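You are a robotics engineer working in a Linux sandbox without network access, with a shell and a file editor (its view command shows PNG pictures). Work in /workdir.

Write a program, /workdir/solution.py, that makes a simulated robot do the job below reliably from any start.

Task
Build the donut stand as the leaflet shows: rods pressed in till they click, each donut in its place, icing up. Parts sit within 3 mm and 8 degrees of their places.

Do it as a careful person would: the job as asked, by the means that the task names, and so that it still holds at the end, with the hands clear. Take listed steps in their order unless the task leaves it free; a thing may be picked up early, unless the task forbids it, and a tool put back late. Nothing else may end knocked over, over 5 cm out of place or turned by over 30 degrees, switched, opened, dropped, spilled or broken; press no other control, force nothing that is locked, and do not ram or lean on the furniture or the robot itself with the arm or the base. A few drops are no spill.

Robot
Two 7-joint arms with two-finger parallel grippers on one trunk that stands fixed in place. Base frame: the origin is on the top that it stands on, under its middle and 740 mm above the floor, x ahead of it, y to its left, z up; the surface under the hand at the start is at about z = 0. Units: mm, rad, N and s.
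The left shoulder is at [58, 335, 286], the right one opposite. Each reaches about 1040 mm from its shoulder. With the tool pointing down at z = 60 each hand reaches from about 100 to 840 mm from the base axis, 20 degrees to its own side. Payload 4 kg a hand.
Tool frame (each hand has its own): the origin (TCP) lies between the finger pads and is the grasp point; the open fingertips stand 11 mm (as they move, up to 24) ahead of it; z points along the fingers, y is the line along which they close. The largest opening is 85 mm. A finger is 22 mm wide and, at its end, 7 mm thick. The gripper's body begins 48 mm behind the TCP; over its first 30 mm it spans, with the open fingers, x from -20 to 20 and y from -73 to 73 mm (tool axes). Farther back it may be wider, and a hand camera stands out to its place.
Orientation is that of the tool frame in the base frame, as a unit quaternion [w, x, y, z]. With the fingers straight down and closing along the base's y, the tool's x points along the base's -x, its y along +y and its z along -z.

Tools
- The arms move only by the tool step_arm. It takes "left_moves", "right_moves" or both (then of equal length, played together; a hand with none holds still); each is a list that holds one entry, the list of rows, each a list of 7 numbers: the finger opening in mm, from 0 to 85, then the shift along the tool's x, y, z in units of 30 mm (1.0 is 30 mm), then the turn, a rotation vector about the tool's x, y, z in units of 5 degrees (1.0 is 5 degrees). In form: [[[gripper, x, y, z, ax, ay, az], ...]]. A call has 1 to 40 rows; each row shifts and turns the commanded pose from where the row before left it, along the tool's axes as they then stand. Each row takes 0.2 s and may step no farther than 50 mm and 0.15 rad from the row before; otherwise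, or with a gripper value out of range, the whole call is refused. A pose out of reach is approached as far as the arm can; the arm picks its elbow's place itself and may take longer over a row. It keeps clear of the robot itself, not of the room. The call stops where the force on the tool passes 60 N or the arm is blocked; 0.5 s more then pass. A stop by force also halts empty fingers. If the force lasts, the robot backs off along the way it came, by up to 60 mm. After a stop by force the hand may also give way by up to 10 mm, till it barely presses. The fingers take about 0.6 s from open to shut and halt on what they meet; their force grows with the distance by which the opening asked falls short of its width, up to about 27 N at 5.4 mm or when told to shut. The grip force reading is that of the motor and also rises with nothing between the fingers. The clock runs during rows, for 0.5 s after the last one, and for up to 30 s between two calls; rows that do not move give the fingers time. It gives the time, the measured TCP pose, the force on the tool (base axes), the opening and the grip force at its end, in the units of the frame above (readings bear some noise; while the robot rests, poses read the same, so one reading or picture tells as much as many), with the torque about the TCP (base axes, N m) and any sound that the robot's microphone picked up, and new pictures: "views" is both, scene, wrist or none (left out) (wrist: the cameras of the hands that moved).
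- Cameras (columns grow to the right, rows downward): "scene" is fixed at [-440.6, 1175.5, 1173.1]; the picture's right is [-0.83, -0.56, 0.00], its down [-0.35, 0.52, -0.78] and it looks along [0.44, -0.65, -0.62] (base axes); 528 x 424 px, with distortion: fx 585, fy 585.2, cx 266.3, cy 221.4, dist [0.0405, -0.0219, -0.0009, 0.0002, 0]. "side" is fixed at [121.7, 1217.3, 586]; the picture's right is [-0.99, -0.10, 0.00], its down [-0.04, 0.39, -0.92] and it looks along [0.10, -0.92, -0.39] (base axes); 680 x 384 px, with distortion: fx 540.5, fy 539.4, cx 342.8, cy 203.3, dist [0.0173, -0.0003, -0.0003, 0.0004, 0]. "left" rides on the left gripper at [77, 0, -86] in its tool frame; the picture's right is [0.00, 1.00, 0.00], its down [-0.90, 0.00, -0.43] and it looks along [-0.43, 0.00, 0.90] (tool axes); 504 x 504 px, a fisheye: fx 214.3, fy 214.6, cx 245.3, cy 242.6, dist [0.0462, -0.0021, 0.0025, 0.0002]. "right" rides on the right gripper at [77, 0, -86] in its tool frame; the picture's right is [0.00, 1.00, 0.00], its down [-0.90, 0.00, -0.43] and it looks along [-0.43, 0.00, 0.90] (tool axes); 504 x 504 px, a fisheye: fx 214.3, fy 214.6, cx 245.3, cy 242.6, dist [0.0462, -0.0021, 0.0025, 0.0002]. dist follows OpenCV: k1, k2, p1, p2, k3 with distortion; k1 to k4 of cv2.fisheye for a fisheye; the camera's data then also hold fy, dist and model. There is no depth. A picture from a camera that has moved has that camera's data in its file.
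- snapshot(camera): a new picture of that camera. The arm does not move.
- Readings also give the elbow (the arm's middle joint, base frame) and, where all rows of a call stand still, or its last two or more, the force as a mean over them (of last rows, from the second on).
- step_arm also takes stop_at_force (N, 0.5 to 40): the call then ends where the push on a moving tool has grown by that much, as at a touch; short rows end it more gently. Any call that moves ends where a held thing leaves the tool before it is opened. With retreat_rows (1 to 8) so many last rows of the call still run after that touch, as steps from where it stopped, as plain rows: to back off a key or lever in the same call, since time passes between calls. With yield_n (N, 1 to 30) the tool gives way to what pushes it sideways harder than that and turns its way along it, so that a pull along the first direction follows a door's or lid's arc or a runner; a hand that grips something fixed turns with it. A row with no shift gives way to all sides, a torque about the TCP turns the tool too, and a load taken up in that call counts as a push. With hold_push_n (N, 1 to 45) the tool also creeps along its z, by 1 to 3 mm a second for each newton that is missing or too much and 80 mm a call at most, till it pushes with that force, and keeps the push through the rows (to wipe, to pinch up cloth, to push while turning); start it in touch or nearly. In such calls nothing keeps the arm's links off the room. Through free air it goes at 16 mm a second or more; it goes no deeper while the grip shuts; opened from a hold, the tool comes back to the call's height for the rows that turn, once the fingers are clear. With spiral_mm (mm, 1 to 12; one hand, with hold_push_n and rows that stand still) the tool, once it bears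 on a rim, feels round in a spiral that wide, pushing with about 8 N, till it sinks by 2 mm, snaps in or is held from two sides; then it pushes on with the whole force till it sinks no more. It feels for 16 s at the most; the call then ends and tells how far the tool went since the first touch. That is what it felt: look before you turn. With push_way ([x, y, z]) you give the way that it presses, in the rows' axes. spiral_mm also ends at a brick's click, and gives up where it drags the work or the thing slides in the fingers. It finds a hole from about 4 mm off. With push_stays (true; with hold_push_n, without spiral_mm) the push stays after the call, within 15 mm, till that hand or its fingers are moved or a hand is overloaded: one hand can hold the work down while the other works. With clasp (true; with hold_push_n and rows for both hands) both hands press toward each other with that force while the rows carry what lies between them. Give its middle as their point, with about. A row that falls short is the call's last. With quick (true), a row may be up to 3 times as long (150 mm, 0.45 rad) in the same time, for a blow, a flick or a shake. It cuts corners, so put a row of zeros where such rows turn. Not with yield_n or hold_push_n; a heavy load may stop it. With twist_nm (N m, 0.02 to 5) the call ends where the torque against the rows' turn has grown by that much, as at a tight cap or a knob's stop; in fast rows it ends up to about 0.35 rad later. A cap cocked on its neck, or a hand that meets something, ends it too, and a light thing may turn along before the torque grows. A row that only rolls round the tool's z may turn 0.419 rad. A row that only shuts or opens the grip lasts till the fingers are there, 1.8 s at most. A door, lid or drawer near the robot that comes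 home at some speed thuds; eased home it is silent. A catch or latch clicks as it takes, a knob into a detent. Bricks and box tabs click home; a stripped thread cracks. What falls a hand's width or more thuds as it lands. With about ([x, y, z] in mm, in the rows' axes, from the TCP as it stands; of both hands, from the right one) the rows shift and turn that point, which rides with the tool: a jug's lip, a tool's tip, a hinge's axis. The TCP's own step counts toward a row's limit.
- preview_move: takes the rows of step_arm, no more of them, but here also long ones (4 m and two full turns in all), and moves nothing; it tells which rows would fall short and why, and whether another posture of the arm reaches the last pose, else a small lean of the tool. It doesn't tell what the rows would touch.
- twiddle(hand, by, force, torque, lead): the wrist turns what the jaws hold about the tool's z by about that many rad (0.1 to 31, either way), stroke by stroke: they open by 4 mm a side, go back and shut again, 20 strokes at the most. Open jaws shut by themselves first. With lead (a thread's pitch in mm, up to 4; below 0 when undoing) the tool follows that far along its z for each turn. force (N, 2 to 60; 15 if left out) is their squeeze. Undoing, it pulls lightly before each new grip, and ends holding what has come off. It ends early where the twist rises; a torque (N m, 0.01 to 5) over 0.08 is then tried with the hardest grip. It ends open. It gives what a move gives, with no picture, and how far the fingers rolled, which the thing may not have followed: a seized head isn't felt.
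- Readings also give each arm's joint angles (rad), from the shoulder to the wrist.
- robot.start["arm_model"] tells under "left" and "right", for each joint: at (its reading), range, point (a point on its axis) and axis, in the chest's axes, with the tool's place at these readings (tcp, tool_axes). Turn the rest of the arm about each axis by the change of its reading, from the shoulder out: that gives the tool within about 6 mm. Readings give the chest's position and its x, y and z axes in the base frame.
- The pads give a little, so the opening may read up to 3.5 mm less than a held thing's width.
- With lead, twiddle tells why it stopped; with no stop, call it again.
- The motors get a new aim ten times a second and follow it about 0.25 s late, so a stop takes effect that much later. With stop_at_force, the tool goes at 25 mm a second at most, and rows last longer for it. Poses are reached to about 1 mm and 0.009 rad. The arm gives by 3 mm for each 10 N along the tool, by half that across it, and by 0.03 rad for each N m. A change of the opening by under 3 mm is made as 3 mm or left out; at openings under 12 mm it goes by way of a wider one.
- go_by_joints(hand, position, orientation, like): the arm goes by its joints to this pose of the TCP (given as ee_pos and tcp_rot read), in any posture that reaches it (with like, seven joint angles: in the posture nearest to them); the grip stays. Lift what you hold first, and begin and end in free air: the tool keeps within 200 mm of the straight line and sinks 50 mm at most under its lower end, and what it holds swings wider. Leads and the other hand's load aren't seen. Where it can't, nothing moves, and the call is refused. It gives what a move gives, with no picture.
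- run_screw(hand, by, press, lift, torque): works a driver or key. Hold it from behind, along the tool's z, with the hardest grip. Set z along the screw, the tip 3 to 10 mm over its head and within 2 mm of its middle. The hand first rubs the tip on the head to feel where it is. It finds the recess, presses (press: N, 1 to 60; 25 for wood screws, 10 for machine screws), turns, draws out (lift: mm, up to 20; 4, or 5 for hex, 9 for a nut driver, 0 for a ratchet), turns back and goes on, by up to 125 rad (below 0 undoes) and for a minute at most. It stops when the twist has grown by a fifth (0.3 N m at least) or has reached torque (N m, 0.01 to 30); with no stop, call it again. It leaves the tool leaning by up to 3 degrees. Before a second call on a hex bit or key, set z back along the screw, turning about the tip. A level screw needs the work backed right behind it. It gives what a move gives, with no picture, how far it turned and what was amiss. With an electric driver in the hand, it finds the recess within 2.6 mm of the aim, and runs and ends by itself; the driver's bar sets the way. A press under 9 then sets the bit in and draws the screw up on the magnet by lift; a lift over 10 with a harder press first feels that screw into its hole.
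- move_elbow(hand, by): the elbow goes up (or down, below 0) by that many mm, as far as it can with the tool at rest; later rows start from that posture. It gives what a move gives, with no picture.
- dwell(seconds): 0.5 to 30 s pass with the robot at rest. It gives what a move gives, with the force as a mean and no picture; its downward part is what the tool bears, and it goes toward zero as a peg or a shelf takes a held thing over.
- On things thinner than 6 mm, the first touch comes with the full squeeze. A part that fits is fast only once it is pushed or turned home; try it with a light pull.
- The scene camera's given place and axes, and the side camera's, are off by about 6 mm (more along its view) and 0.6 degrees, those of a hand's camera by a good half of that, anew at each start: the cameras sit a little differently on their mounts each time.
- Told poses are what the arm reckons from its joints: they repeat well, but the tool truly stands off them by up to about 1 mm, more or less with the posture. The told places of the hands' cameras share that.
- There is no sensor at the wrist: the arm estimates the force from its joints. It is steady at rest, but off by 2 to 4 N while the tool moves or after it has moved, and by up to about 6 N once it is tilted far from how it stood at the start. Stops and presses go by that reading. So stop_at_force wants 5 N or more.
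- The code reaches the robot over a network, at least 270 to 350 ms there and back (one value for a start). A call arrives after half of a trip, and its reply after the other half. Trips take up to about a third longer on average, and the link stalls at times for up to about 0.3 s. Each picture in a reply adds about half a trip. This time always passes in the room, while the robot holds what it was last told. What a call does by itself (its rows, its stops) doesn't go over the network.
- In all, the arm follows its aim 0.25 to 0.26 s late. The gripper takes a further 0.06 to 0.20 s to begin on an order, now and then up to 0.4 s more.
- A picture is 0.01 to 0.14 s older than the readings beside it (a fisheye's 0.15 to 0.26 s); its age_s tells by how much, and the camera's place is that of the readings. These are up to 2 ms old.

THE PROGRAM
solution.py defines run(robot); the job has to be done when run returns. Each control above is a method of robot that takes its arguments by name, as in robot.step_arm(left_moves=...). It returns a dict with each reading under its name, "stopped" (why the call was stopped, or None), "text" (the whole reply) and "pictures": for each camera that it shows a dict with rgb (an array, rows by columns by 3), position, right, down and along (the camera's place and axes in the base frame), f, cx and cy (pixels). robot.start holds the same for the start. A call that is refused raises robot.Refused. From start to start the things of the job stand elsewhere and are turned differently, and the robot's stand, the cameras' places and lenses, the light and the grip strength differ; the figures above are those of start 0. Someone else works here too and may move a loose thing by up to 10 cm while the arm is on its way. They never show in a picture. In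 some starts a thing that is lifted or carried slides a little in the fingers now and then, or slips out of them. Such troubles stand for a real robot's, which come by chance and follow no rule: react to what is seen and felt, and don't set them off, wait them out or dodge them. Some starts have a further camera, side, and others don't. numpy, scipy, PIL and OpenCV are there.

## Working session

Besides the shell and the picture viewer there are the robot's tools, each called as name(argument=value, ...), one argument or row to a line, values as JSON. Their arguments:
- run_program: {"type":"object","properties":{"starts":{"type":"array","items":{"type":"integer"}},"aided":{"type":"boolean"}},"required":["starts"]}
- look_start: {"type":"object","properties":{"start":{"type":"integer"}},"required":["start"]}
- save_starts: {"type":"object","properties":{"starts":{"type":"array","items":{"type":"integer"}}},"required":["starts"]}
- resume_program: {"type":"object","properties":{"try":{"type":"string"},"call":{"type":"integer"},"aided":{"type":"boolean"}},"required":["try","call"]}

Start 0 reads:
time_s: 0.0
left_ee_pos: [495.0, 223.8, 246.3]
left_tcp_rot: [0.0, 0.001, 1.0, 0.0]
left_wrist_force: [0.0, 0.0, 0.0]
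left_ft_torque: [0.0, 0.0, 0.0]
left_gripper_width: 85.2
left_finger_force: 0.1
left_joint angles: [-0.298, 0.513, -0.829, 1.559, 0.393, 1.243, 2.546]
left_elbow: [252.1, 397.0, 655.0]
right_ee_pos: [440.5, -129.7, 345.5]
right_tcp_rot: [0.001, 0.0, 1.0, 0.0]
right_wrist_force: [0.0, 0.0, 0.0]
right_ft_torque: [0.0, 0.0, 0.0]
right_gripper_width: 85.2
right_finger_force: 0.1
right_joint angles: [0.099, 0.332, -0.555, 1.386, 0.176, 1.471, 2.496]
right_elbow: [193.9, -323.1, 685.1]
chest position: [-0.1, -0.1, 285.8]
chest axes: [[1.0, 0.0, 0.0], [0.0, 1.0, 0.0], [0.0, 0.0, 1.0]]
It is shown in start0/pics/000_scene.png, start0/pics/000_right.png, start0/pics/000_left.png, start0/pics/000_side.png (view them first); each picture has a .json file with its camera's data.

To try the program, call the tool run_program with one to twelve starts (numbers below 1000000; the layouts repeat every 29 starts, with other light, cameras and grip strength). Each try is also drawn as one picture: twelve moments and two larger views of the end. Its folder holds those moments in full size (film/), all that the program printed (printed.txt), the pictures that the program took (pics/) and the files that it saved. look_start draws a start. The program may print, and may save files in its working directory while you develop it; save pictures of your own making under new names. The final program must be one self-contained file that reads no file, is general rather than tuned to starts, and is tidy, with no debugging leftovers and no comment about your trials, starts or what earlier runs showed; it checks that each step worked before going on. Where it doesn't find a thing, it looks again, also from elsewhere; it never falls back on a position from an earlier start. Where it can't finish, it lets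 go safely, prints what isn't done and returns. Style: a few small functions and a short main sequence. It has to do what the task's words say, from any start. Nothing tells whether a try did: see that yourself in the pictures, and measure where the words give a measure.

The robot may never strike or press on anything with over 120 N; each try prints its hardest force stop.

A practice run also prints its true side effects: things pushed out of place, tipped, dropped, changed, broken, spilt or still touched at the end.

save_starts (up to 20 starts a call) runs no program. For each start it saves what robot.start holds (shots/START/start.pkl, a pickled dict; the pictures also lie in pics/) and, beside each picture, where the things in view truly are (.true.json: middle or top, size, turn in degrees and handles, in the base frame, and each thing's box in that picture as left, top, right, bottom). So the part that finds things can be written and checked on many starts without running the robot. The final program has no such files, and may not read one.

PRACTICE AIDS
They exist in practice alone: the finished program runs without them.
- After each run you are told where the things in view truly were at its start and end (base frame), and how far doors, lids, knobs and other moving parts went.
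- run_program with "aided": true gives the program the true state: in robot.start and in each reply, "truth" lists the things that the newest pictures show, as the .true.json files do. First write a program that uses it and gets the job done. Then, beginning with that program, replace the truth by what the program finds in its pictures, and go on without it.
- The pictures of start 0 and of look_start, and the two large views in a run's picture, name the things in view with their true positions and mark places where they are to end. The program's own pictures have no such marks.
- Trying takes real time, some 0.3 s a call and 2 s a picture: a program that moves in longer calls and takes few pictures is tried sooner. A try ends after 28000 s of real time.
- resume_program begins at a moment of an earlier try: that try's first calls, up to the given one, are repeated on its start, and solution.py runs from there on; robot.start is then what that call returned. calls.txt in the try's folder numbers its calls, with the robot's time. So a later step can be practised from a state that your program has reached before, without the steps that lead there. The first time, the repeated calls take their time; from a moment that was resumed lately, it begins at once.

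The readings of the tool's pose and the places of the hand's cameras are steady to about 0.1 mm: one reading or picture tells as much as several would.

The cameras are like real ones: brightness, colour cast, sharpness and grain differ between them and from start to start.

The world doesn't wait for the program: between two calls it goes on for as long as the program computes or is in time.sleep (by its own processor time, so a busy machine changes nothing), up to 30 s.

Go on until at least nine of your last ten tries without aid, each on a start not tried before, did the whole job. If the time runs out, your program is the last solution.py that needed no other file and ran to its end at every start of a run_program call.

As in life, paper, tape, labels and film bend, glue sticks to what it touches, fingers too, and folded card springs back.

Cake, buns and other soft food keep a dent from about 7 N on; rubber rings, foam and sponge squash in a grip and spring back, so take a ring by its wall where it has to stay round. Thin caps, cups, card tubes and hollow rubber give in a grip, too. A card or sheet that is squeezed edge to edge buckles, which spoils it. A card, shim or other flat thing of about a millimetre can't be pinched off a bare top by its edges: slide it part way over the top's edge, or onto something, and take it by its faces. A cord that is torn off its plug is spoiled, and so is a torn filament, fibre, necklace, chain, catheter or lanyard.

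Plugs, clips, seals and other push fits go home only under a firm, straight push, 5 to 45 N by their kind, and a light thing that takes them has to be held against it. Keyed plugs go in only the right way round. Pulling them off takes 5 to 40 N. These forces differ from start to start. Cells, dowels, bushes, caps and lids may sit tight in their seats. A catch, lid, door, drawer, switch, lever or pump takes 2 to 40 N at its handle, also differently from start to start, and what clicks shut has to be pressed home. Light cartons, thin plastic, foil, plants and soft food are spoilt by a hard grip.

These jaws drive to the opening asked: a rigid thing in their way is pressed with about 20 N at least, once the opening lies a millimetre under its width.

```bash
cd /workdir; ls -laR . | head -50; cat start0/pics/*.json; nproc; python3 -V
```

```text
.:
total 16
drwxr-xr-x  4 agent agent 4096 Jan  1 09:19 .
drwxr-xr-x 22 root  root  4096 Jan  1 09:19 ..
drwxr-xr-x  2 agent agent 4096 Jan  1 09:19 pics
drwxr-xr-x  3 agent agent 4096 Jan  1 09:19 start0

./pics:
total 8
drwxr-xr-x 2 agent agent 4096 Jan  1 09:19 .
drwxr-xr-x 4 agent agent 4096 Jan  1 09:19 ..

./start0:
total 12
drwxr-xr-x 3 agent agent 4096 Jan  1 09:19 .
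drwxr-xr-x 4 agent agent 4096 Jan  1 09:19 ..
drwxr-xr-x 2 agent agent 4096 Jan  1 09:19 pics

./start0/pics:
total 1576
drwxr-xr-x 2 agent agent   4096 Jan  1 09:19 .
drwxr-xr-x 3 agent agent   4096 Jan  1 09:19 ..
-rw-r--r-- 1 agent agent    266 Jan  1  1970 000_left.json
-rw-r--r-- 1 agent agent 359519 Jan  1  1970 000_left.png
-rw-r--r-- 1 agent agent    267 Jan  1  1970 000_right.json
-rw-r--r-- 1 agent agent 417240 Jan  1  1970 000_right.png
-rw-r--r-- 1 agent agent    277 Jan  1  1970 000_scene.json
-rw-r--r-- 1 agent agent 387480 Jan  1  1970 000_scene.png
-rw-r--r-- 1 agent agent    275 Jan  1  1970 000_side.json
-rw-r--r-- 1 agent agent 418947 Jan  1  1970 000_side.png
{"position": [418.7, 224.7, 332.4], "right": [0.0008, 1.0, 0.0009], "down": [0.903, -0.0011, 0.4296], "along": [0.4296, 0.0005, -0.903], "f": 214.3, "cx": 245.3, "cy": 242.6, "fy": 214.6, "dist": [0.0462, -0.0021, 0.0025, 0.0002], "model": "fisheye", "age_s": 0.185}{"position": [363.4, -129.9, 431.1], "right": [-0.0004, 1.0, 0.0001], "down": [0.9023, 0.0004, 0.4312], "along": [0.4312, 0.0003, -0.9023], "f": 214.3, "cx": 245.3, "cy": 242.6, "fy": 214.6, "dist": [0.0462, -0.0021, 0.0025, 0.0002], "model": "fisheye", "age_s": 0.2}{"position": [-440.6, 1175.5, 1173.1], "right": [-0.8291, -0.5591, 0.0], "down": [-0.3482, 0.5165, -0.7823], "along": [0.4373, -0.6486, -0.6229], "f": 585.0, "cx": 266.3, "cy": 221.4, "fy": 585.2, "dist": [0.0405, -0.0219, -0.0009, 0.0002, 0], "model": "radial", "age_s": 0.06}{"position": [121.7, 1217.3, 586.0], "right": [-0.9946, -0.1034, 0.0], "down": [-0.0402, 0.3868, -0.9213], "along": [0.0953, -0.9164, -0.3889], "f": 540.5, "cx": 342.8, "cy": 203.3, "fy": 539.4, "dist": [0.0173, -0.0003, -0.0003, 0.0004, 0], "model": "radial", "age_s": 0.08}2
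Python 3.13.15
```

View /workdir/start0/pics/000_scene.png

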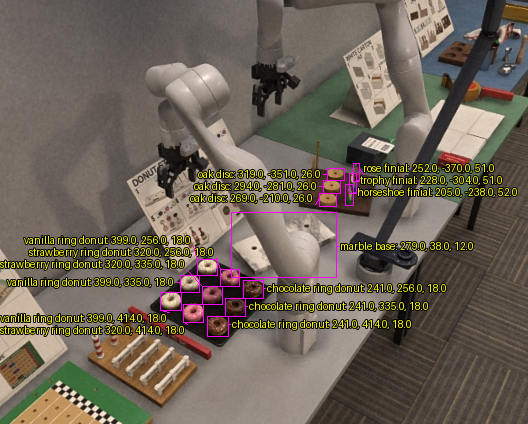

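View /workdir/start0/pics/000_right.png

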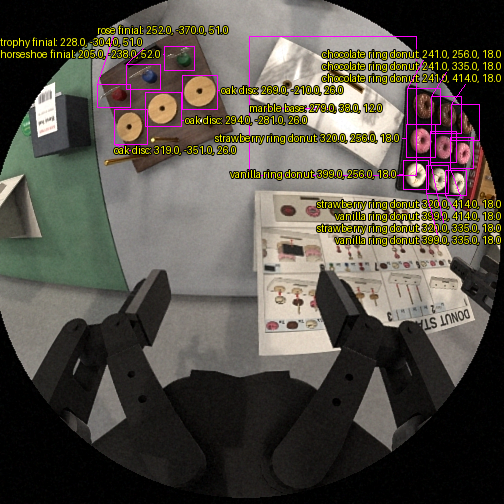

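View /workdir/start0/pics/000_left.png

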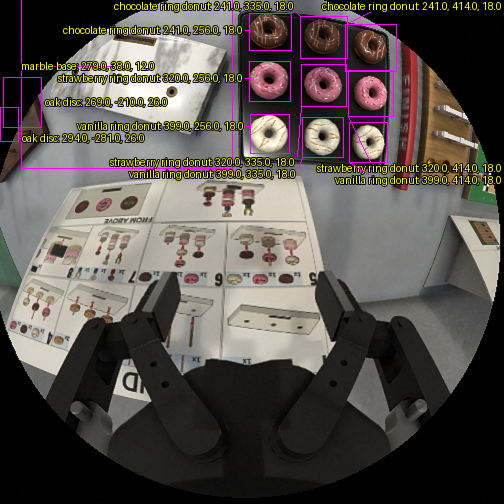

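View /workdir/start0/pics/000_side.png

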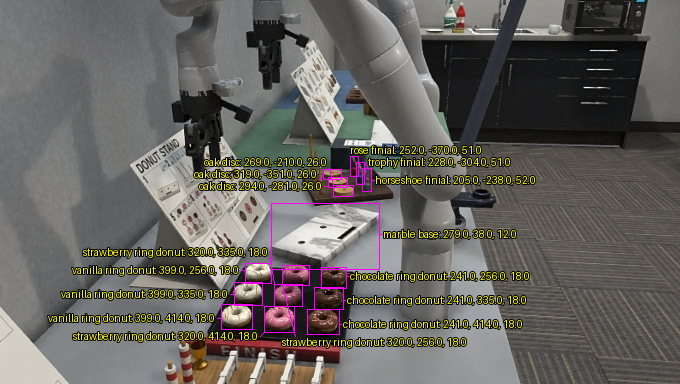

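save_starts(
  starts=[0,1,2,3,4,5,6,7,8,9,10,11,12,13,14],
)

```text
shots/0: start.pkl, pics/000_scene.true.json, pics/000_right.true.json, pics/000_left.true.json, pics/000_side.true.json
shots/1: start.pkl, pics/000_scene.true.json, pics/000_right.true.json, pics/000_left.true.json, pics/000_side.true.json
shots/2: start.pkl, pics/000_scene.true.json, pics/000_right.true.json, pics/000_left.true.json, pics/000_side.true.json
shots/3: start.pkl, pics/000_scene.true.json, pics/000_right.true.json, pics/000_left.true.json, pics/000_side.true.json
shots/4: start.pkl, pics/000_scene.true.json, pics/000_right.true.json, pics/000_left.true.json, pics/000_side.true.json
shots/5: start.pkl, pics/000_scene.true.json, pics/000_right.true.json, pics/000_left.true.json, pics/000_side.true.json
shots/6: start.pkl, pics/000_scene.true.json, pics/000_right.true.json, pics/000_left.true.json, pics/000_side.true.json
shots/7: start.pkl, pics/000_scene.true.json, pics/000_right.true.json, pics/000_left.true.json, pics/000_side.true.json
shots/8: start.pkl, pics/000_scene.true.json, pics/000_right.true.json, pics/000_left.true.json, pics/000_side.true.json
shots/9: start.pkl, pics/000_scene.true.json, pics/000_right.true.json, pics/000_left.true.json, pics/000_side.true.json
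shots/10: start.pkl, pics/000_scene.true.json, pics/000_right.true.json, pics/000_left.true.json, pics/000_side.true.json
shots/11: start.pkl, pics/000_scene.true.json, pics/000_right.true.json, pics/000_left.true.json, pics/000_side.true.json
shots/12: start.pkl, pics/000_scene.true.json, pics/000_right.true.json, pics/000_left.true.json, pics/000_side.true.json
shots/13: start.pkl, pics/000_scene.true.json, pics/000_right.true.json, pics/000_left.true.json, pics/000_side.true.json
shots/14: start.pkl, pics/000_scene.true.json, pics/000_right.true.json, pics/000_left.true.json, pics/000_side.true.json
```

save_starts(
  starts=[15,16,17,18,19,20,21,22,23,24,25,26,27,28],
)

```text
shots/15: start.pkl, pics/000_scene.true.json, pics/000_right.true.json, pics/000_left.true.json, pics/000_side.true.json
shots/16: start.pkl, pics/000_scene.true.json, pics/000_right.true.json, pics/000_left.true.json, pics/000_side.true.json
shots/17: start.pkl, pics/000_scene.true.json, pics/000_right.true.json, pics/000_left.true.json, pics/000_side.true.json
shots/18: start.pkl, pics/000_scene.true.json, pics/000_right.true.json, pics/000_left.true.json, pics/000_side.true.json
shots/19: start.pkl, pics/000_scene.true.json, pics/000_right.true.json, pics/000_left.true.json, pics/000_side.true.json
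shots/20: start.pkl, pics/000_scene.true.json, pics/000_right.true.json, pics/000_left.true.json, pics/000_side.true.json
shots/21: start.pkl, pics/000_scene.true.json, pics/000_right.true.json, pics/000_left.true.json, pics/000_side.true.json
shots/22: start.pkl, pics/000_scene.true.json, pics/000_right.true.json, pics/000_left.true.json, pics/000_side.true.json
shots/23: start.pkl, pics/000_scene.true.json, pics/000_right.true.json, pics/000_left.true.json, pics/000_side.true.json
shots/24: start.pkl, pics/000_scene.true.json, pics/000_right.true.json, pics/000_left.true.json, pics/000_side.true.json
shots/25: start.pkl, pics/000_scene.true.json, pics/000_right.true.json, pics/000_left.true.json, pics/000_side.true.json
shots/26: start.pkl, pics/000_scene.true.json, pics/000_right.true.json, pics/000_left.true.json, pics/000_side.true.json
shots/27: start.pkl, pics/000_scene.true.json, pics/000_right.true.json, pics/000_left.true.json, pics/000_side.true.json
shots/28: start.pkl, pics/000_scene.true.json, pics/000_right.true.json, pics/000_left.true.json, pics/000_side.true.json
```

```bash
cd /workdir; ls -R shots/0; cat shots/0/pics/000_right.true.json; python3 -c "
import pickle
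s=pickle.load(open('shots/0/start.pkl','rb'))
for k,v in s.items():
    if k=='pictures':
        for c,p in v.items(): print(c,{a:(b if a!='rgb' else b.shape) for a,b in p.items()})
    else: print(k,v)
"; pip list 2>/dev/null
```

```text
shots/0:
pics
start.pkl

shots/0/pics:
000_left.json
000_left.png
000_left.true.json
000_right.json
000_right.png
000_right.true.json
000_scene.json
000_scene.png
000_scene.true.json
000_side.json
000_side.png
000_side.true.json
{"time_s": 0.0, "things": [{"name": "marble base", "centre": [279.0, 38.0, 12.0], "size": [290.0, 135.0, 24.0], "yaw": -113.0, "tilt": 0, "foot_top_z": [0.0, 24.0], "box": [249, 36, 416, 175]}, {"name": "oak disc", "centre": [269.0, -210.0, 26.0], "size": [56.0, 53.0, 11.0], "yaw": -70.0, "tilt": 0, "foot_top_z": [20.0, 31.0], "box": [182, 75, 217, 109]}, {"name": "strawberry ring donut", "centre": [320.0, 414.0, 18.0], "size": [54.0, 51.0, 26.0], "yaw": -129.0, "tilt": 0, "foot_top_z": [5.0, 31.0], "box": [450, 137, 473, 168]}, {"name": "vanilla ring donut", "centre": [399.0, 414.0, 18.0], "size": [54.0, 51.0, 26.0], "yaw": -82.0, "tilt": 0, "foot_top_z": [5.0, 31.0], "box": [445, 170, 466, 195]}, {"name": "chocolate ring donut", "centre": [241.0, 414.0, 18.0], "size": [54.0, 51.0, 26.0], "yaw": -35.0, "tilt": 0, "foot_top_z": [5.0, 31.0], "box": [451, 104, 479, 140]}, {"name": "horseshoe finial", "centre": [205.0, -238.0, 52.0], "size": [39.0, 23.0, 64.0], "yaw": -70.0, "tilt": 0, "foot_top_z": [20.0, 85.0], "box": [164, 46, 194, 70]}, {"name": "oak disc", "centre": [294.0, -281.0, 26.0], "size": [56.0, 53.0, 11.0], "yaw": -70.0, "tilt": 0, "foot_top_z": [20.0, 31.0], "box": [145, 92, 181, 126]}, {"name": "chocolate ring donut", "centre": [241.0, 335.0, 18.0], "size": [54.0, 51.0, 26.0], "yaw": 153.0, "tilt":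 0, "foot_top_z": [5.0, 31.0], "box": [431, 96, 461, 133]}, {"name": "strawberry ring donut", "centre": [320.0, 335.0, 18.0], "size": [54.0, 51.0, 26.0], "yaw": -160.0, "tilt": 0, "foot_top_z": [5.0, 31.0], "box": [430, 131, 456, 162]}, {"name": "vanilla ring donut", "centre": [399.0, 335.0, 18.0], "size": [54.0, 51.0, 26.0], "yaw": -113.0, "tilt": 0, "foot_top_z": [5.0, 31.0], "box": [426, 165, 448, 193]}, {"name": "strawberry ring donut", "centre": [320.0, 256.0, 18.0], "size": [54.0, 51.0, 26.0], "yaw": -66.0, "tilt": 0, "foot_top_z": [5.0, 31.0], "box": [406, 124, 435, 157]}, {"name": "trophy finial", "centre": [228.0, -304.0, 51.0], "size": [42.0, 23.0, 62.0], "yaw": -70.0, "tilt": 0, "foot_top_z": [20.0, 82.0], "box": [126, 64, 160, 89]}, {"name": "oak disc", "centre": [319.0, -351.0, 26.0], "size": [56.0, 53.0, 11.0], "yaw": -70.0, "tilt": 0, "foot_top_z": [20.0, 31.0], "box": [114, 109, 147, 144]}, {"name": "vanilla ring donut", "centre": [399.0, 256.0, 18.0], "size": [54.0, 51.0, 26.0], "yaw": 122.0, "tilt": 0, "foot_top_z": [5.0, 31.0], "box": [403, 160, 428, 189]}, {"name": "chocolate ring donut", "centre": [241.0, 256.0, 18.0], "size": [54.0, 51.0, 26.0], "yaw": 169.0, "tilt": 0, "foot_top_z": [5.0, 31.0], "box": [407, 88, 440, 124]}, {"name": "rose finial", "centre": [252.0, -370.0, 51.0], "size": [42.0, 23.0, 61.0], "yaw": -70.0, "tilt": 0, "foot_top_z": [20.0, 81.0], "box": [97, 84, 130, 107]}]}stopped None
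text time_s: 0.0
left_ee_pos: [495.0, 223.8, 246.3]
left_tcp_rot: [0.0, 0.001, 1.0, 0.0]
left_wrist_force: [0.0, 0.0, 0.0]
left_ft_torque: [0.0, 0.0, 0.0]
left_gripper_width: 85.2
left_finger_force: 0.1
left_joint angles: [-0.298, 0.513, -0.829, 1.559, 0.393, 1.243, 2.546]
left_elbow: [252.1, 397.0, 655.0]
right_ee_pos: [440.5, -129.7, 345.5]
right_tcp_rot: [0.001, 0.0, 1.0, 0.0]
right_wrist_force: [0.0, 0.0, 0.0]
right_ft_torque: [0.0, 0.0, 0.0]
right_gripper_width: 85.2
right_finger_force: 0.1
right_joint angles: [0.099, 0.332, -0.555, 1.386, 0.176, 1.471, 2.496]
right_elbow: [193.9, -323.1, 685.1]
chest position: [-0.1, -0.1, 285.8]
chest axes: [[1.0, 0.0, 0.0], [0.0, 1.0, 0.0], [0.0, 0.0, 1.0]]
time_s 0.0
left_ee_pos [495.0, 223.8, 246.3]
left_tcp_rot [0.0, 0.001, 1.0, 0.0]
left_wrist_force [0.0, 0.0, 0.0]
left_ft_torque [0.0, 0.0, 0.0]
left_gripper_width 85.2
left_finger_force 0.1
left_joint angles [-0.298, 0.513, -0.829, 1.559, 0.393, 1.243, 2.546]
left_elbow [252.1, 397.0, 655.0]
right_ee_pos [440.5, -129.7, 345.5]
right_tcp_rot [0.001, 0.0, 1.0, 0.0]
right_wrist_force [0.0, 0.0, 0.0]
right_ft_torque [0.0, 0.0, 0.0]
right_gripper_width 85.2
right_finger_force 0.1
right_joint angles [0.099, 0.332, -0.555, 1.386, 0.176, 1.471, 2.496]
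right_elbow [193.9, -323.1, 685.1]
chest position [-0.1, -0.1, 285.8]
chest axes [[1.0, 0.0, 0.0], [0.0, 1.0, 0.0], [0.0, 0.0, 1.0]]
scene {'position': array([-440.6, 1175.5, 1173.1]), 'right': array([-0.8291, -0.5591,  0.    ]), 'down': array([-0.3482,  0.5165, -0.7823]), 'along': array([ 0.4373, -0.6486, -0.6229]), 'f': 585.0, 'cx': 266.3, 'cy': 221.4, 'fy': 585.2, 'dist': array([ 0.0405, -0.0219, -0.0009,  0.0002,  0.    ]), 'model': 'radial', 'age_s': 0.06, 'rgb': (424, 528, 3)}
right {'position': array([ 363.4, -129.9,  431.1]), 'right': array([-4.e-04,  1.e+00,  1.e-04]), 'down': array([9.023e-01, 4.000e-04, 4.312e-01]), 'along': array([ 4.312e-01,  3.000e-04, -9.023e-01]), 'f': 214.3, 'cx': 245.3, 'cy': 242.6, 'fy': 214.6, 'dist': array([ 0.0462, -0.0021,  0.0025,  0.0002]), 'model': 'fisheye', 'age_s': 0.2, 'rgb': (504, 504, 3)}
left {'position': array([418.7, 224.7, 332.4]), 'right': array([8.e-04, 1.e+00, 9.e-04]), 'down': array([ 0.903 , -0.0011,  0.4296]), 'along': array([ 4.296e-01,  5.000e-04, -9.030e-01]), 'f': 214.3, 'cx': 245.3, 'cy': 242.6, 'fy': 214.6, 'dist': array([ 0.0462, -0.0021,  0.0025,  0.0002]), 'model': 'fisheye', 'age_s': 0.185, 'rgb': (504, 504, 3)}
side {'position': array([ 121.7, 1217.3,  586. ]), 'right': array([-0.9946, -0.1034,  0.    ]), 'down': array([-0.0402,  0.3868, -0.9213]), 'along': array([ 0.0953, -0.9164, -0.3889]), 'f': 540.5, 'cx': 342.8, 'cy': 203.3, 'fy': 539.4, 'dist': array([ 0.0173, -0.0003, -0.0003,  0.0004,  0.    ]), 'model': 'radial', 'age_s': 0.08, 'rgb': (384, 680, 3)}
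arm_model {'left': {'at': [-0.29758, 0.51348, -0.8299, 1.55945, 0.3934, 1.24302, 2.54678], 'range': [[-3.05433, 3.05433], [-2.19911, 2.19911], [-3.05433, 3.05433], [0.03491, 2.53073], [-3.05433, 3.05433], [-2.04204, 2.04204], [-3.05433, 3.05433]], 'point': [[60.0, 330.0, -128.3], [58.4, 335.1, 0.0], [155.4, 371.5, 183.3], [251.5, 396.5, 368.8], [412.2, 280.5, 304.1], [495.1, 224.0, 270.0], [495.1, 223.9, 102.6]], 'axis': [[0.0, 0.0, -1.0], [-0.2932, 0.956, 0.0], [0.4697, 0.1441, 0.871], [0.4165, 0.8338, -0.3625], [0.7837, -0.5313, -0.3216], [0.5613, 0.8276, 0.0005], [0.0006, 0.0002, -1.0]], 'slides': [False, False, False, False, False, False, False], 'tcp': [495.2, 224.0, -39.5], 'tool_axes': [[-1.0, 0.0012, -0.0006], [0.0012, 1.0, 0.0002], [0.0006, 0.0002, -1.0]]}, 'right': {'at': [0.09879, 0.33214, -0.55432, 1.38527, 0.17558, 1.47096, 2.49617], 'range': [[-3.05433, 3.05433], [-2.19911, 2.19911], [-3.05433, 3.05433], [0.03491, 2.53073], [-3.05433, 3.05433], [-2.04204, 2.04204], [-3.05433, 3.05433]], 'point': [[60.0, -330.0, -128.3], [60.5, -335.3, 0.0], [129.4, -334.9, 198.9], [194.0, -323.1, 398.9], [356.0, -193.2, 379.5], [440.1, -129.7, 369.2], [440.5, -129.7, 201.7]], 'axis': [[0.0, 0.0, 1.0], [-0.0986, 0.9951, 0.0], [-0.3245, -0.0322, -0.9453], [-0.579, 0.797, 0.1717], [-0.795, -0.5987, 0.0981], [-0.6017, 0.7987, -0.0022], [-0.0026, 0.0008, 1.0]], 'slides': [False, False, False, False, False, False, False], 'tcp': [440.8, -129.8, 59.7], 'tool_axes': [[-1.0, -0.0001, -0.0026], [-0.0001, 1.0, -0.0008], [0.0026, -0.0008, -1.0]]}}
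```

```bash
cd /workdir; cat > mont.py <<'E'
import pickle, numpy as np, cv2, sys
def mont(ims, cols):
    h=max(i.shape[0] for i in ims); w=max(i.shape[1] for i in ims)
    rows=(len(ims)+cols-1)//cols
    o=np.zeros((rows*h,cols*w,3),np.uint8)
    for k,i in enumerate(ims):
        r,c=divmod(k,cols); o[r*h:r*h+i.shape[0],c*w:c*w+i.shape[1]]=i
    return o
def save(n,im): cv2.imwrite(n,im[...,::-1])
def st(i): return pickle.load(open(f'/workdir/shots/{i}/start.pkl','rb'))
E
mkdir -p v; python3 -c "
from mont import *
import json,glob
for a in range(0,29,6):
    ims=[]
    for i in range(a,min(a+6,29)):
        s=st(i)
        for c in ('right','left'):
            im=s['pictures'][c]['rgb'].copy(); cv2.putText(im,str(i),(5,25),0,1,(255,255,0),2); ims.append(im)
    save(f'v/w{a}.png',mont(ims,4))
for i in range(29):
    s=st(i)
    T={}
    for f in glob.glob(f'shots/{i}/pics/*.true.json'):
        for t in json.load(open(f))['things']:
            T[(t['name'],tuple(t['centre']))]=t
    print(i,list(s['pictures']),s['left_ee_pos'],s['right_ee_pos'],s['chest position'])
    for k in sorted(T):
        t=T[k]
        print('    ',t['name'],t['centre'],t['size'],t['yaw'],t['foot_top_z']) if i<4 or 'donut' not in t['name'] and 'disc' not in t['name'] else 0
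"
```

```text
0 ['scene', 'right', 'left', 'side'] [495.0, 223.8, 246.3] [440.5, -129.7, 345.5] [-0.1, -0.1, 285.8]
     chocolate ring donut [241.0, 256.0, 18.0] [54.0, 51.0, 26.0] 169.0 [5.0, 31.0]
     chocolate ring donut [241.0, 335.0, 18.0] [54.0, 51.0, 26.0] 153.0 [5.0, 31.0]
     chocolate ring donut [241.0, 414.0, 18.0] [54.0, 51.0, 26.0] -35.0 [5.0, 31.0]
     horseshoe finial [205.0, -238.0, 52.0] [39.0, 23.0, 64.0] -70.0 [20.0, 85.0]
     marble base [279.0, 38.0, 12.0] [290.0, 135.0, 24.0] -113.0 [0.0, 24.0]
     oak disc [269.0, -210.0, 26.0] [56.0, 53.0, 11.0] -70.0 [20.0, 31.0]
     oak disc [294.0, -281.0, 26.0] [56.0, 53.0, 11.0] -70.0 [20.0, 31.0]
     oak disc [319.0, -351.0, 26.0] [56.0, 53.0, 11.0] -70.0 [20.0, 31.0]
     rose finial [252.0, -370.0, 51.0] [42.0, 23.0, 61.0] -70.0 [20.0, 81.0]
     strawberry ring donut [320.0, 256.0, 18.0] [54.0, 51.0, 26.0] -66.0 [5.0, 31.0]
     strawberry ring donut [320.0, 335.0, 18.0] [54.0, 51.0, 26.0] -160.0 [5.0, 31.0]
     strawberry ring donut [320.0, 414.0, 18.0] [54.0, 51.0, 26.0] -129.0 [5.0, 31.0]
     trophy finial [228.0, -304.0, 51.0] [42.0, 23.0, 62.0] -70.0 [20.0, 82.0]
     vanilla ring donut [399.0, 256.0, 18.0] [54.0, 51.0, 26.0] 122.0 [5.0, 31.0]
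     vanilla ring donut [399.0, 335.0, 18.0] [54.0, 51.0, 26.0] -113.0 [5.0, 31.0]
     vanilla ring donut [399.0, 414.0, 18.0] [54.0, 51.0, 26.0] -82.0 [5.0, 31.0]
1 ['scene', 'right', 'left', 'side'] [541.7, -43.5, 293.1] [393.7, -488.2, 348.6] [0.1, -0.1, 285.8]
     chocolate ring donut [131.0, 207.0, 18.0] [54.0, 51.0, 26.0] -30.0 [5.0, 31.0]
     chocolate ring donut [137.0, 128.0, 18.0] [54.0, 51.0, 26.0] 158.0 [5.0, 31.0]
     chocolate ring donut [144.0, 49.0, 18.0] [54.0, 51.0, 26.0] 174.0 [5.0, 31.0]
     horseshoe finial [260.0, -393.0, 52.0] [39.0, 23.0, 64.0] -84.0 [20.0, 85.0]
     marble base [266.0, -164.0, 12.0] [290.0, 135.0, 24.0] 18.0 [0.0, 24.0]
     oak disc [330.0, -381.0, 26.0] [56.0, 53.0, 11.0] -84.0 [20.0, 31.0]
     oak disc [338.0, -455.0, 26.0] [56.0, 53.0, 11.0] -84.0 [20.0, 31.0]
     oak disc [346.0, -530.0, 26.0] [56.0, 53.0, 11.0] -84.0 [20.0, 31.0]
     rose finial [275.0, -533.0, 51.0] [42.0, 23.0, 61.0] -84.0 [20.0, 81.0]
     strawberry ring donut [209.0, 213.0, 18.0] [54.0, 51.0, 26.0] -124.0 [5.0, 31.0]
     strawberry ring donut [216.0, 135.0, 18.0] [54.0, 51.0, 26.0] -155.0 [5.0, 31.0]
     strawberry ring donut [223.0, 56.0, 18.0] [54.0, 51.0, 26.0] -61.0 [5.0, 31.0]
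     trophy finial [268.0, -463.0, 51.0] [42.0, 23.0, 62.0] -84.0 [20.0, 82.0]
     vanilla ring donut [288.0, 220.0, 18.0] [54.0, 51.0, 26.0] -77.0 [5.0, 31.0]
     vanilla ring donut [295.0, 141.0, 18.0] [54.0, 51.0, 26.0] -108.0 [5.0, 31.0]
     vanilla ring donut [302.0, 63.0, 18.0] [54.0, 51.0, 26.0] 127.0 [5.0, 31.0]
2 ['scene', 'right', 'left', 'side'] [519.5, 371.9, 266.3] [444.4, -118.2, 274.8] [0.1, 0.1, 285.9]
     chocolate ring donut [203.0, 253.0, 18.0] [54.0, 51.0, 26.0] 165.0 [5.0, 31.0]
     chocolate ring donut [209.0, 332.0, 18.0] [54.0, 51.0, 26.0] 149.0 [5.0, 31.0]
     chocolate ring donut [215.0, 411.0, 18.0] [54.0, 51.0, 26.0] -39.0 [5.0, 31.0]
     horseshoe finial [200.0, -216.0, 52.0] [39.0, 23.0, 64.0] -73.0 [20.0, 85.0]
     marble base [228.0, 44.0, 12.0] [290.0, 135.0, 24.0] -29.0 [0.0, 24.0]
     oak disc [265.0, -191.0, 26.0] [56.0, 53.0, 11.0] -73.0 [20.0, 31.0]
     oak disc [287.0, -262.0, 26.0] [56.0, 53.0, 11.0] -73.0 [20.0, 31.0]
     oak disc [310.0, -334.0, 26.0] [56.0, 53.0, 11.0] -73.0 [20.0, 31.0]
     rose finial [242.0, -350.0, 51.0] [42.0, 23.0, 61.0] -73.0 [20.0, 81.0]
     strawberry ring donut [282.0, 247.0, 18.0] [54.0, 51.0, 26.0] -70.0 [5.0, 31.0]
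     strawberry ring donut [288.0, 326.0, 18.0] [54.0, 51.0, 26.0] -164.0 [5.0, 31.0]
     strawberry ring donut [294.0, 405.0, 18.0] [54.0, 51.0, 26.0] -133.0 [5.0, 31.0]
     trophy finial [221.0, -283.0, 51.0] [42.0, 23.0, 62.0] -73.0 [20.0, 82.0]
     vanilla ring donut [361.0, 242.0, 18.0] [54.0, 51.0, 26.0] 118.0 [5.0, 31.0]
     vanilla ring donut [367.0, 320.0, 18.0] [54.0, 51.0, 26.0] -117.0 [5.0, 31.0]
     vanilla ring donut [372.0, 399.0, 18.0] [54.0, 51.0, 26.0] -86.0 [5.0, 31.0]
3 ['scene', 'right', 'left', 'side'] [540.1, -60.0, 304.4] [169.2, -662.2, 323.5] [0.1, -0.0, 285.8]
     chocolate ring donut [241.0, -144.0, 18.0] [54.0, 51.0, 26.0] 169.0 [5.0, 31.0]
     chocolate ring donut [241.0, -65.0, 18.0] [54.0, 51.0, 26.0] 153.0 [5.0, 31.0]
     chocolate ring donut [241.0, 14.0, 18.0] [54.0, 51.0, 26.0] -35.0 [5.0, 31.0]
     horseshoe finial [192.0, -563.0, 52.0] [39.0, 23.0, 64.0] -90.0 [20.0, 85.0]
     marble base [277.0, -353.0, 12.0] [290.0, 135.0, 24.0] -87.0 [0.0, 24.0]
     oak disc [262.0, -557.0, 26.0] [56.0, 53.0, 11.0] -90.0 [20.0, 31.0]
     oak disc [263.0, -707.0, 26.0] [56.0, 53.0, 11.0] -90.0 [20.0, 31.0]
     oak disc [263.0, -632.0, 26.0] [56.0, 53.0, 11.0] -90.0 [20.0, 31.0]
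     rose finial [193.0, -703.0, 51.0] [42.0, 23.0, 61.0] -90.0 [20.0, 81.0]
     strawberry ring donut [320.0, -144.0, 18.0] [54.0, 51.0, 26.0] -66.0 [5.0, 31.0]
     strawberry ring donut [320.0, -65.0, 18.0] [54.0, 51.0, 26.0] -160.0 [5.0, 31.0]
     strawberry ring donut [320.0, 14.0, 18.0] [54.0, 51.0, 26.0] -129.0 [5.0, 31.0]
     trophy finial [193.0, -633.0, 51.0] [42.0, 23.0, 62.0] -90.0 [20.0, 82.0]
     vanilla ring donut [399.0, -144.0, 18.0] [54.0, 51.0, 26.0] 122.0 [5.0, 31.0]
     vanilla ring donut [399.0, -65.0, 18.0] [54.0, 51.0, 26.0] -113.0 [5.0, 31.0]
     vanilla ring donut [399.0, 14.0, 18.0] [54.0, 51.0, 26.0] -82.0 [5.0, 31.0]
4 ['scene', 'right', 'left', 'side'] [541.8, -34.0, 304.9] [383.7, -444.4, 327.2] [-0.1, 0.1, 285.9]
     horseshoe finial [253.0, -749.0, 52.0] [39.0, 23.0, 64.0] -119.0 [20.0, 85.0]
     marble base [233.0, -538.0, 12.0] [290.0, 135.0, 24.0] 19.0 [0.0, 24.0]
     rose finial [186.0, -872.0, 51.0] [42.0, 23.0, 61.0] -119.0 [20.0, 81.0]
     trophy finial [220.0, -810.0, 51.0] [42.0, 23.0, 62.0] -119.0 [20.0, 82.0]
5 ['scene', 'right', 'left', 'side'] [453.3, -78.1, 353.2] [62.1, -676.4, 342.4] [0.0, 0.1, 285.6]
     horseshoe finial [201.0, -599.0, 52.0] [39.0, 23.0, 64.0] -99.0 [20.0, 85.0]
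     marble base [236.0, -374.0, 12.0] [290.0, 135.0, 24.0] 88.0 [0.0, 24.0]
     rose finial [178.0, -738.0, 51.0] [42.0, 23.0, 61.0] -99.0 [20.0, 81.0]
     trophy finial [189.0, -668.0, 51.0] [42.0, 23.0, 62.0] -99.0 [20.0, 82.0]
6 ['scene', 'right', 'left', 'side'] [497.1, 309.3, 279.1] [451.2, -89.7, 245.2] [0.1, -0.1, 285.8]
     horseshoe finial [244.0, -207.0, 52.0] [39.0, 23.0, 64.0] -85.0 [20.0, 85.0]
     marble base [193.0, 34.0, 12.0] [290.0, 135.0, 24.0] -116.0 [0.0, 24.0]
     rose finial [256.0, -347.0, 51.0] [42.0, 23.0, 61.0] -85.0 [20.0, 81.0]
     trophy finial [250.0, -276.0, 51.0] [42.0, 23.0, 62.0] -85.0 [20.0, 82.0]
7 ['scene', 'right', 'left', 'side'] [472.0, 271.4, 263.3] [431.5, -159.1, 330.2] [0.1, 0.0, 286.0]
     horseshoe finial [282.0, -195.0, 52.0] [39.0, 23.0, 64.0] -107.0 [20.0, 85.0]
     marble base [253.0, 38.0, 12.0] [290.0, 135.0, 24.0] 71.0 [0.0, 24.0]
     rose finial [241.0, -329.0, 51.0] [42.0, 23.0, 61.0] -107.0 [20.0, 81.0]
     trophy finial [262.0, -262.0, 51.0] [42.0, 23.0, 62.0] -107.0 [20.0, 82.0]
8 ['scene', 'right', 'left', 'side'] [503.5, 423.0, 330.4] [373.2, -45.9, 320.9] [-0.1, -0.0, 285.9]
     horseshoe finial [198.0, -183.0, 52.0] [39.0, 23.0, 64.0] -77.0 [20.0, 85.0]
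     marble base [318.0, 101.0, 12.0] [290.0, 135.0, 24.0] -89.0 [0.0, 24.0]
     rose finial [231.0, -320.0, 51.0] [42.0, 23.0, 61.0] -77.0 [20.0, 81.0]
     trophy finial [214.0, -251.0, 51.0] [42.0, 23.0, 62.0] -77.0 [20.0, 82.0]
9 ['scene', 'right', 'left', 'side'] [450.2, 93.6, 315.0] [463.5, -284.0, 333.3] [0.1, -0.0, 286.0]
     horseshoe finial [284.0, -252.0, 52.0] [39.0, 23.0, 64.0] -87.0 [20.0, 85.0]
     marble base [268.0, -34.0, 12.0] [290.0, 135.0, 24.0] -159.0 [0.0, 24.0]
     rose finial [290.0, -392.0, 51.0] [42.0, 23.0, 61.0] -87.0 [20.0, 81.0]
     trophy finial [287.0, -322.0, 51.0] [42.0, 23.0, 62.0] -87.0 [20.0, 82.0]
10 ['scene', 'right', 'left', 'side'] [463.5, 284.4, 304.1] [451.3, -87.9, 245.9] [-0.1, -0.2, 285.9]
     horseshoe finial [227.0, -236.0, 52.0] [39.0, 23.0, 64.0] -68.0 [20.0, 85.0]
     marble base [258.0, 35.0, 12.0] [290.0, 135.0, 24.0] -67.0 [0.0, 24.0]
     rose finial [279.0, -366.0, 51.0] [42.0, 23.0, 61.0] -68.0 [20.0, 81.0]
     trophy finial [253.0, -301.0, 51.0] [42.0, 23.0, 62.0] -68.0 [20.0, 82.0]
11 ['scene', 'right', 'left', 'side'] [438.8, 139.7, 347.5] [410.6, -207.0, 344.8] [0.1, 0.1, 285.8]
     horseshoe finial [222.0, -242.0, 52.0] [39.0, 23.0, 64.0] -101.0 [20.0, 85.0]
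     marble base [237.0, -30.0, 12.0] [290.0, 135.0, 24.0] 34.0 [0.0, 24.0]
     rose finial [196.0, -380.0, 51.0] [42.0, 23.0, 61.0] -101.0 [20.0, 81.0]
     trophy finial [209.0, -311.0, 51.0] [42.0, 23.0, 62.0] -101.0 [20.0, 82.0]
12 ['scene', 'right', 'left', 'side'] [412.7, 429.8, 340.8] [375.5, 20.6, 324.9] [0.1, 0.0, 285.8]
     horseshoe finial [252.0, -159.0, 52.0] [39.0, 23.0, 64.0] -110.0 [20.0, 85.0]
     marble base [173.0, 93.0, 12.0] [290.0, 135.0, 24.0] -86.0 [0.0, 24.0]
     rose finial [203.0, -291.0, 51.0] [42.0, 23.0, 61.0] -110.0 [20.0, 81.0]
     trophy finial [227.0, -225.0, 51.0] [42.0, 23.0, 62.0] -110.0 [20.0, 82.0]
13 ['scene', 'right', 'left', 'side'] [537.7, 77.7, 310.2] [457.1, -295.6, 266.0] [-0.1, -0.1, 285.7]
     horseshoe finial [216.0, -276.0, 52.0] [39.0, 23.0, 64.0] -83.0 [20.0, 85.0]
     marble base [278.0, -55.0, 12.0] [290.0, 135.0, 24.0] -33.0 [0.0, 24.0]
     rose finial [232.0, -415.0, 51.0] [42.0, 23.0, 61.0] -83.0 [20.0, 81.0]
     trophy finial [224.0, -345.0, 51.0] [42.0, 23.0, 62.0] -83.0 [20.0, 82.0]
14 ['scene', 'right', 'left', 'side'] [488.0, 239.4, 268.3] [452.4, -82.9, 266.2] [-0.1, 0.2, 285.7]
     horseshoe finial [247.0, -200.0, 52.0] [39.0, 23.0, 64.0] -95.0 [20.0, 85.0]
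     marble base [238.0, 34.0, 12.0] [290.0, 135.0, 24.0] 83.0 [0.0, 24.0]
     rose finial [235.0, -339.0, 51.0] [42.0, 23.0, 61.0] -95.0 [20.0, 81.0]
     trophy finial [241.0, -269.0, 51.0] [42.0, 23.0, 62.0] -95.0 [20.0, 82.0]
15 ['scene', 'right', 'left', 'side'] [369.1, -72.5, 346.3] [211.0, -781.1, 275.6] [-0.1, -0.0, 285.8]
     horseshoe finial [209.0, -603.0, 52.0] [39.0, 23.0, 64.0] -104.0 [20.0, 85.0]
     marble base [354.0, -359.0, 12.0] [290.0, 135.0, 24.0] -88.0 [0.0, 24.0]
     rose finial [174.0, -739.0, 51.0] [42.0, 23.0, 61.0] -104.0 [20.0, 81.0]
     trophy finial [192.0, -671.0, 51.0] [42.0, 23.0, 62.0] -104.0 [20.0, 82.0]
16 ['scene', 'right', 'left', 'side'] [477.4, 261.0, 327.4] [431.6, -158.2, 299.1] [-0.0, 0.1, 285.7]
     horseshoe finial [230.0, -222.0, 52.0] [39.0, 23.0, 64.0] -76.0 [20.0, 85.0]
     marble base [247.0, 30.0, 12.0] [290.0, 135.0, 24.0] 165.0 [0.0, 24.0]
     rose finial [264.0, -358.0, 51.0] [42.0, 23.0, 61.0] -76.0 [20.0, 81.0]
     trophy finial [247.0, -289.0, 51.0] [42.0, 23.0, 62.0] -76.0 [20.0, 82.0]
17 ['scene', 'right', 'left', 'side'] [430.2, 163.0, 332.4] [487.0, -241.7, 296.1] [-0.0, 0.1, 285.7]
     horseshoe finial [275.0, -256.0, 52.0] [39.0, 23.0, 64.0] -109.0 [20.0, 85.0]
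     marble base [277.0, 8.0, 12.0] [290.0, 135.0, 24.0] 33.0 [0.0, 24.0]
     rose finial [229.0, -388.0, 51.0] [42.0, 23.0, 61.0] -109.0 [20.0, 81.0]
     trophy finial [252.0, -322.0, 51.0] [42.0, 23.0, 62.0] -109.0 [20.0, 82.0]
18 ['scene', 'right', 'left', 'side'] [455.9, 296.0, 271.8] [445.5, -113.4, 266.1] [0.0, 0.0, 285.9]
     horseshoe finial [287.0, -204.0, 52.0] [39.0, 23.0, 64.0] -91.0 [20.0, 85.0]
     marble base [201.0, 26.0, 12.0] [290.0, 135.0, 24.0] -86.0 [0.0, 24.0]
     rose finial [285.0, -344.0, 51.0] [42.0, 23.0, 61.0] -91.0 [20.0, 81.0]
     trophy finial [286.0, -274.0, 51.0] [42.0, 23.0, 62.0] -91.0 [20.0, 82.0]
19 ['scene', 'right', 'left', 'side'] [507.3, 195.1, 252.4] [431.0, -159.7, 308.7] [-0.1, -0.0, 285.7]
     horseshoe finial [288.0, -242.0, 52.0] [39.0, 23.0, 64.0] -92.0 [20.0, 85.0]
     marble base [221.0, -9.0, 12.0] [290.0, 135.0, 24.0] 53.0 [0.0, 24.0]
     rose finial [284.0, -383.0, 51.0] [42.0, 23.0, 61.0] -92.0 [20.0, 81.0]
     trophy finial [286.0, -312.0, 51.0] [42.0, 23.0, 62.0] -92.0 [20.0, 82.0]
20 ['scene', 'right', 'left', 'side'] [541.4, -43.1, 282.1] [450.9, -390.7, 340.9] [-0.1, 0.1, 285.7]
     horseshoe finial [272.0, -367.0, 52.0] [39.0, 23.0, 64.0] -88.0 [20.0, 85.0]
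     marble base [324.0, -117.0, 12.0] [290.0, 135.0, 24.0] -81.0 [0.0, 24.0]
     rose finial [277.0, -508.0, 51.0] [42.0, 23.0, 61.0] -88.0 [20.0, 81.0]
     trophy finial [275.0, -437.0, 51.0] [42.0, 23.0, 62.0] -88.0 [20.0, 82.0]
21 ['scene', 'right', 'left', 'side'] [451.0, 302.8, 303.7] [449.1, -98.1, 315.1] [-0.1, -0.0, 285.6]
     horseshoe finial [259.0, -182.0, 52.0] [39.0, 23.0, 64.0] -109.0 [20.0, 85.0]
     marble base [290.0, 42.0, 12.0] [290.0, 135.0, 24.0] -89.0 [0.0, 24.0]
     rose finial [214.0, -315.0, 51.0] [42.0, 23.0, 61.0] -109.0 [20.0, 81.0]
     trophy finial [237.0, -249.0, 51.0] [42.0, 23.0, 62.0] -109.0 [20.0, 82.0]
22 ['scene', 'right', 'left', 'side'] [453.4, 299.1, 320.3] [441.5, -127.2, 245.5] [0.0, -0.2, 285.8]
     horseshoe finial [242.0, -155.0, 52.0] [39.0, 23.0, 64.0] -107.0 [20.0, 85.0]
     marble base [245.0, 35.0, 12.0] [290.0, 135.0, 24.0] -20.0 [0.0, 24.0]
     rose finial [201.0, -289.0, 51.0] [42.0, 23.0, 61.0] -107.0 [20.0, 81.0]
     trophy finial [222.0, -222.0, 51.0] [42.0, 23.0, 62.0] -107.0 [20.0, 82.0]
23 ['scene', 'right', 'left', 'side'] [404.0, 364.2, 332.5] [376.2, -6.9, 299.7] [-0.0, -0.1, 285.9]
     horseshoe finial [282.0, -163.0, 52.0] [39.0, 23.0, 64.0] -103.0 [20.0, 85.0]
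     marble base [217.0, 80.0, 12.0] [290.0, 135.0, 24.0] 36.0 [0.0, 24.0]
     rose finial [251.0, -300.0, 51.0] [42.0, 23.0, 61.0] -103.0 [20.0, 81.0]
     trophy finial [266.0, -231.0, 51.0] [42.0, 23.0, 62.0] -103.0 [20.0, 82.0]
24 ['scene', 'right', 'left', 'side'] [396.8, 232.4, 327.0] [449.5, -94.5, 293.5] [0.1, 0.1, 285.8]
     horseshoe finial [241.0, -172.0, 52.0] [39.0, 23.0, 64.0] -89.0 [20.0, 85.0]
     marble base [224.0, 41.0, 12.0] [290.0, 135.0, 24.0] -139.0 [0.0, 24.0]
     rose finial [242.0, -312.0, 51.0] [42.0, 23.0, 61.0] -89.0 [20.0, 81.0]
     trophy finial [242.0, -242.0, 51.0] [42.0, 23.0, 62.0] -89.0 [20.0, 82.0]
25 ['scene', 'right', 'left', 'side'] [412.1, 202.4, 277.9] [451.9, -84.9, 343.3] [-0.0, 0.1, 285.8]
     horseshoe finial [223.0, -199.0, 52.0] [39.0, 23.0, 64.0] -89.0 [20.0, 85.0]
     marble base [350.0, 35.0, 12.0] [290.0, 135.0, 24.0] 104.0 [0.0, 24.0]
     rose finial [225.0, -339.0, 51.0] [42.0, 23.0, 61.0] -89.0 [20.0, 81.0]
     trophy finial [224.0, -269.0, 51.0] [42.0, 23.0, 62.0] -89.0 [20.0, 82.0]
26 ['scene', 'right', 'left', 'side'] [411.4, 204.8, 309.4] [441.0, -132.3, 334.0] [0.1, 0.0, 285.6]
     horseshoe finial [287.0, -197.0, 52.0] [39.0, 23.0, 64.0] -104.0 [20.0, 85.0]
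     marble base [252.0, 58.0, 12.0] [290.0, 135.0, 24.0] 152.0 [0.0, 24.0]
     rose finial [253.0, -334.0, 51.0] [42.0, 23.0, 61.0] -104.0 [20.0, 81.0]
     trophy finial [270.0, -265.0, 51.0] [42.0, 23.0, 62.0] -104.0 [20.0, 82.0]
27 ['scene', 'right', 'left', 'side'] [469.1, 274.0, 284.7] [431.5, -158.1, 290.0] [0.2, 0.2, 285.7]
     horseshoe finial [233.0, -199.0, 52.0] [39.0, 23.0, 64.0] -86.0 [20.0, 85.0]
     marble base [281.0, 32.0, 12.0] [290.0, 135.0, 24.0] -19.0 [0.0, 24.0]
     rose finial [242.0, -339.0, 51.0] [42.0, 23.0, 61.0] -86.0 [20.0, 81.0]
     trophy finial [237.0, -269.0, 51.0] [42.0, 23.0, 62.0] -86.0 [20.0, 82.0]
28 ['scene', 'right', 'left', 'side'] [510.2, 326.0, 277.5] [448.1, -103.8, 282.0] [0.1, -0.0, 285.7]
     horseshoe finial [199.0, -205.0, 52.0] [39.0, 23.0, 64.0] -75.0 [20.0, 85.0]
     marble base [280.0, 40.0, 12.0] [290.0, 135.0, 24.0] 99.0 [0.0, 24.0]
     rose finial [234.0, -341.0, 51.0] [42.0, 23.0, 61.0] -75.0 [20.0, 81.0]
     trophy finial [217.0, -273.0, 51.0] [42.0, 23.0, 62.0] -75.0 [20.0, 82.0]
```

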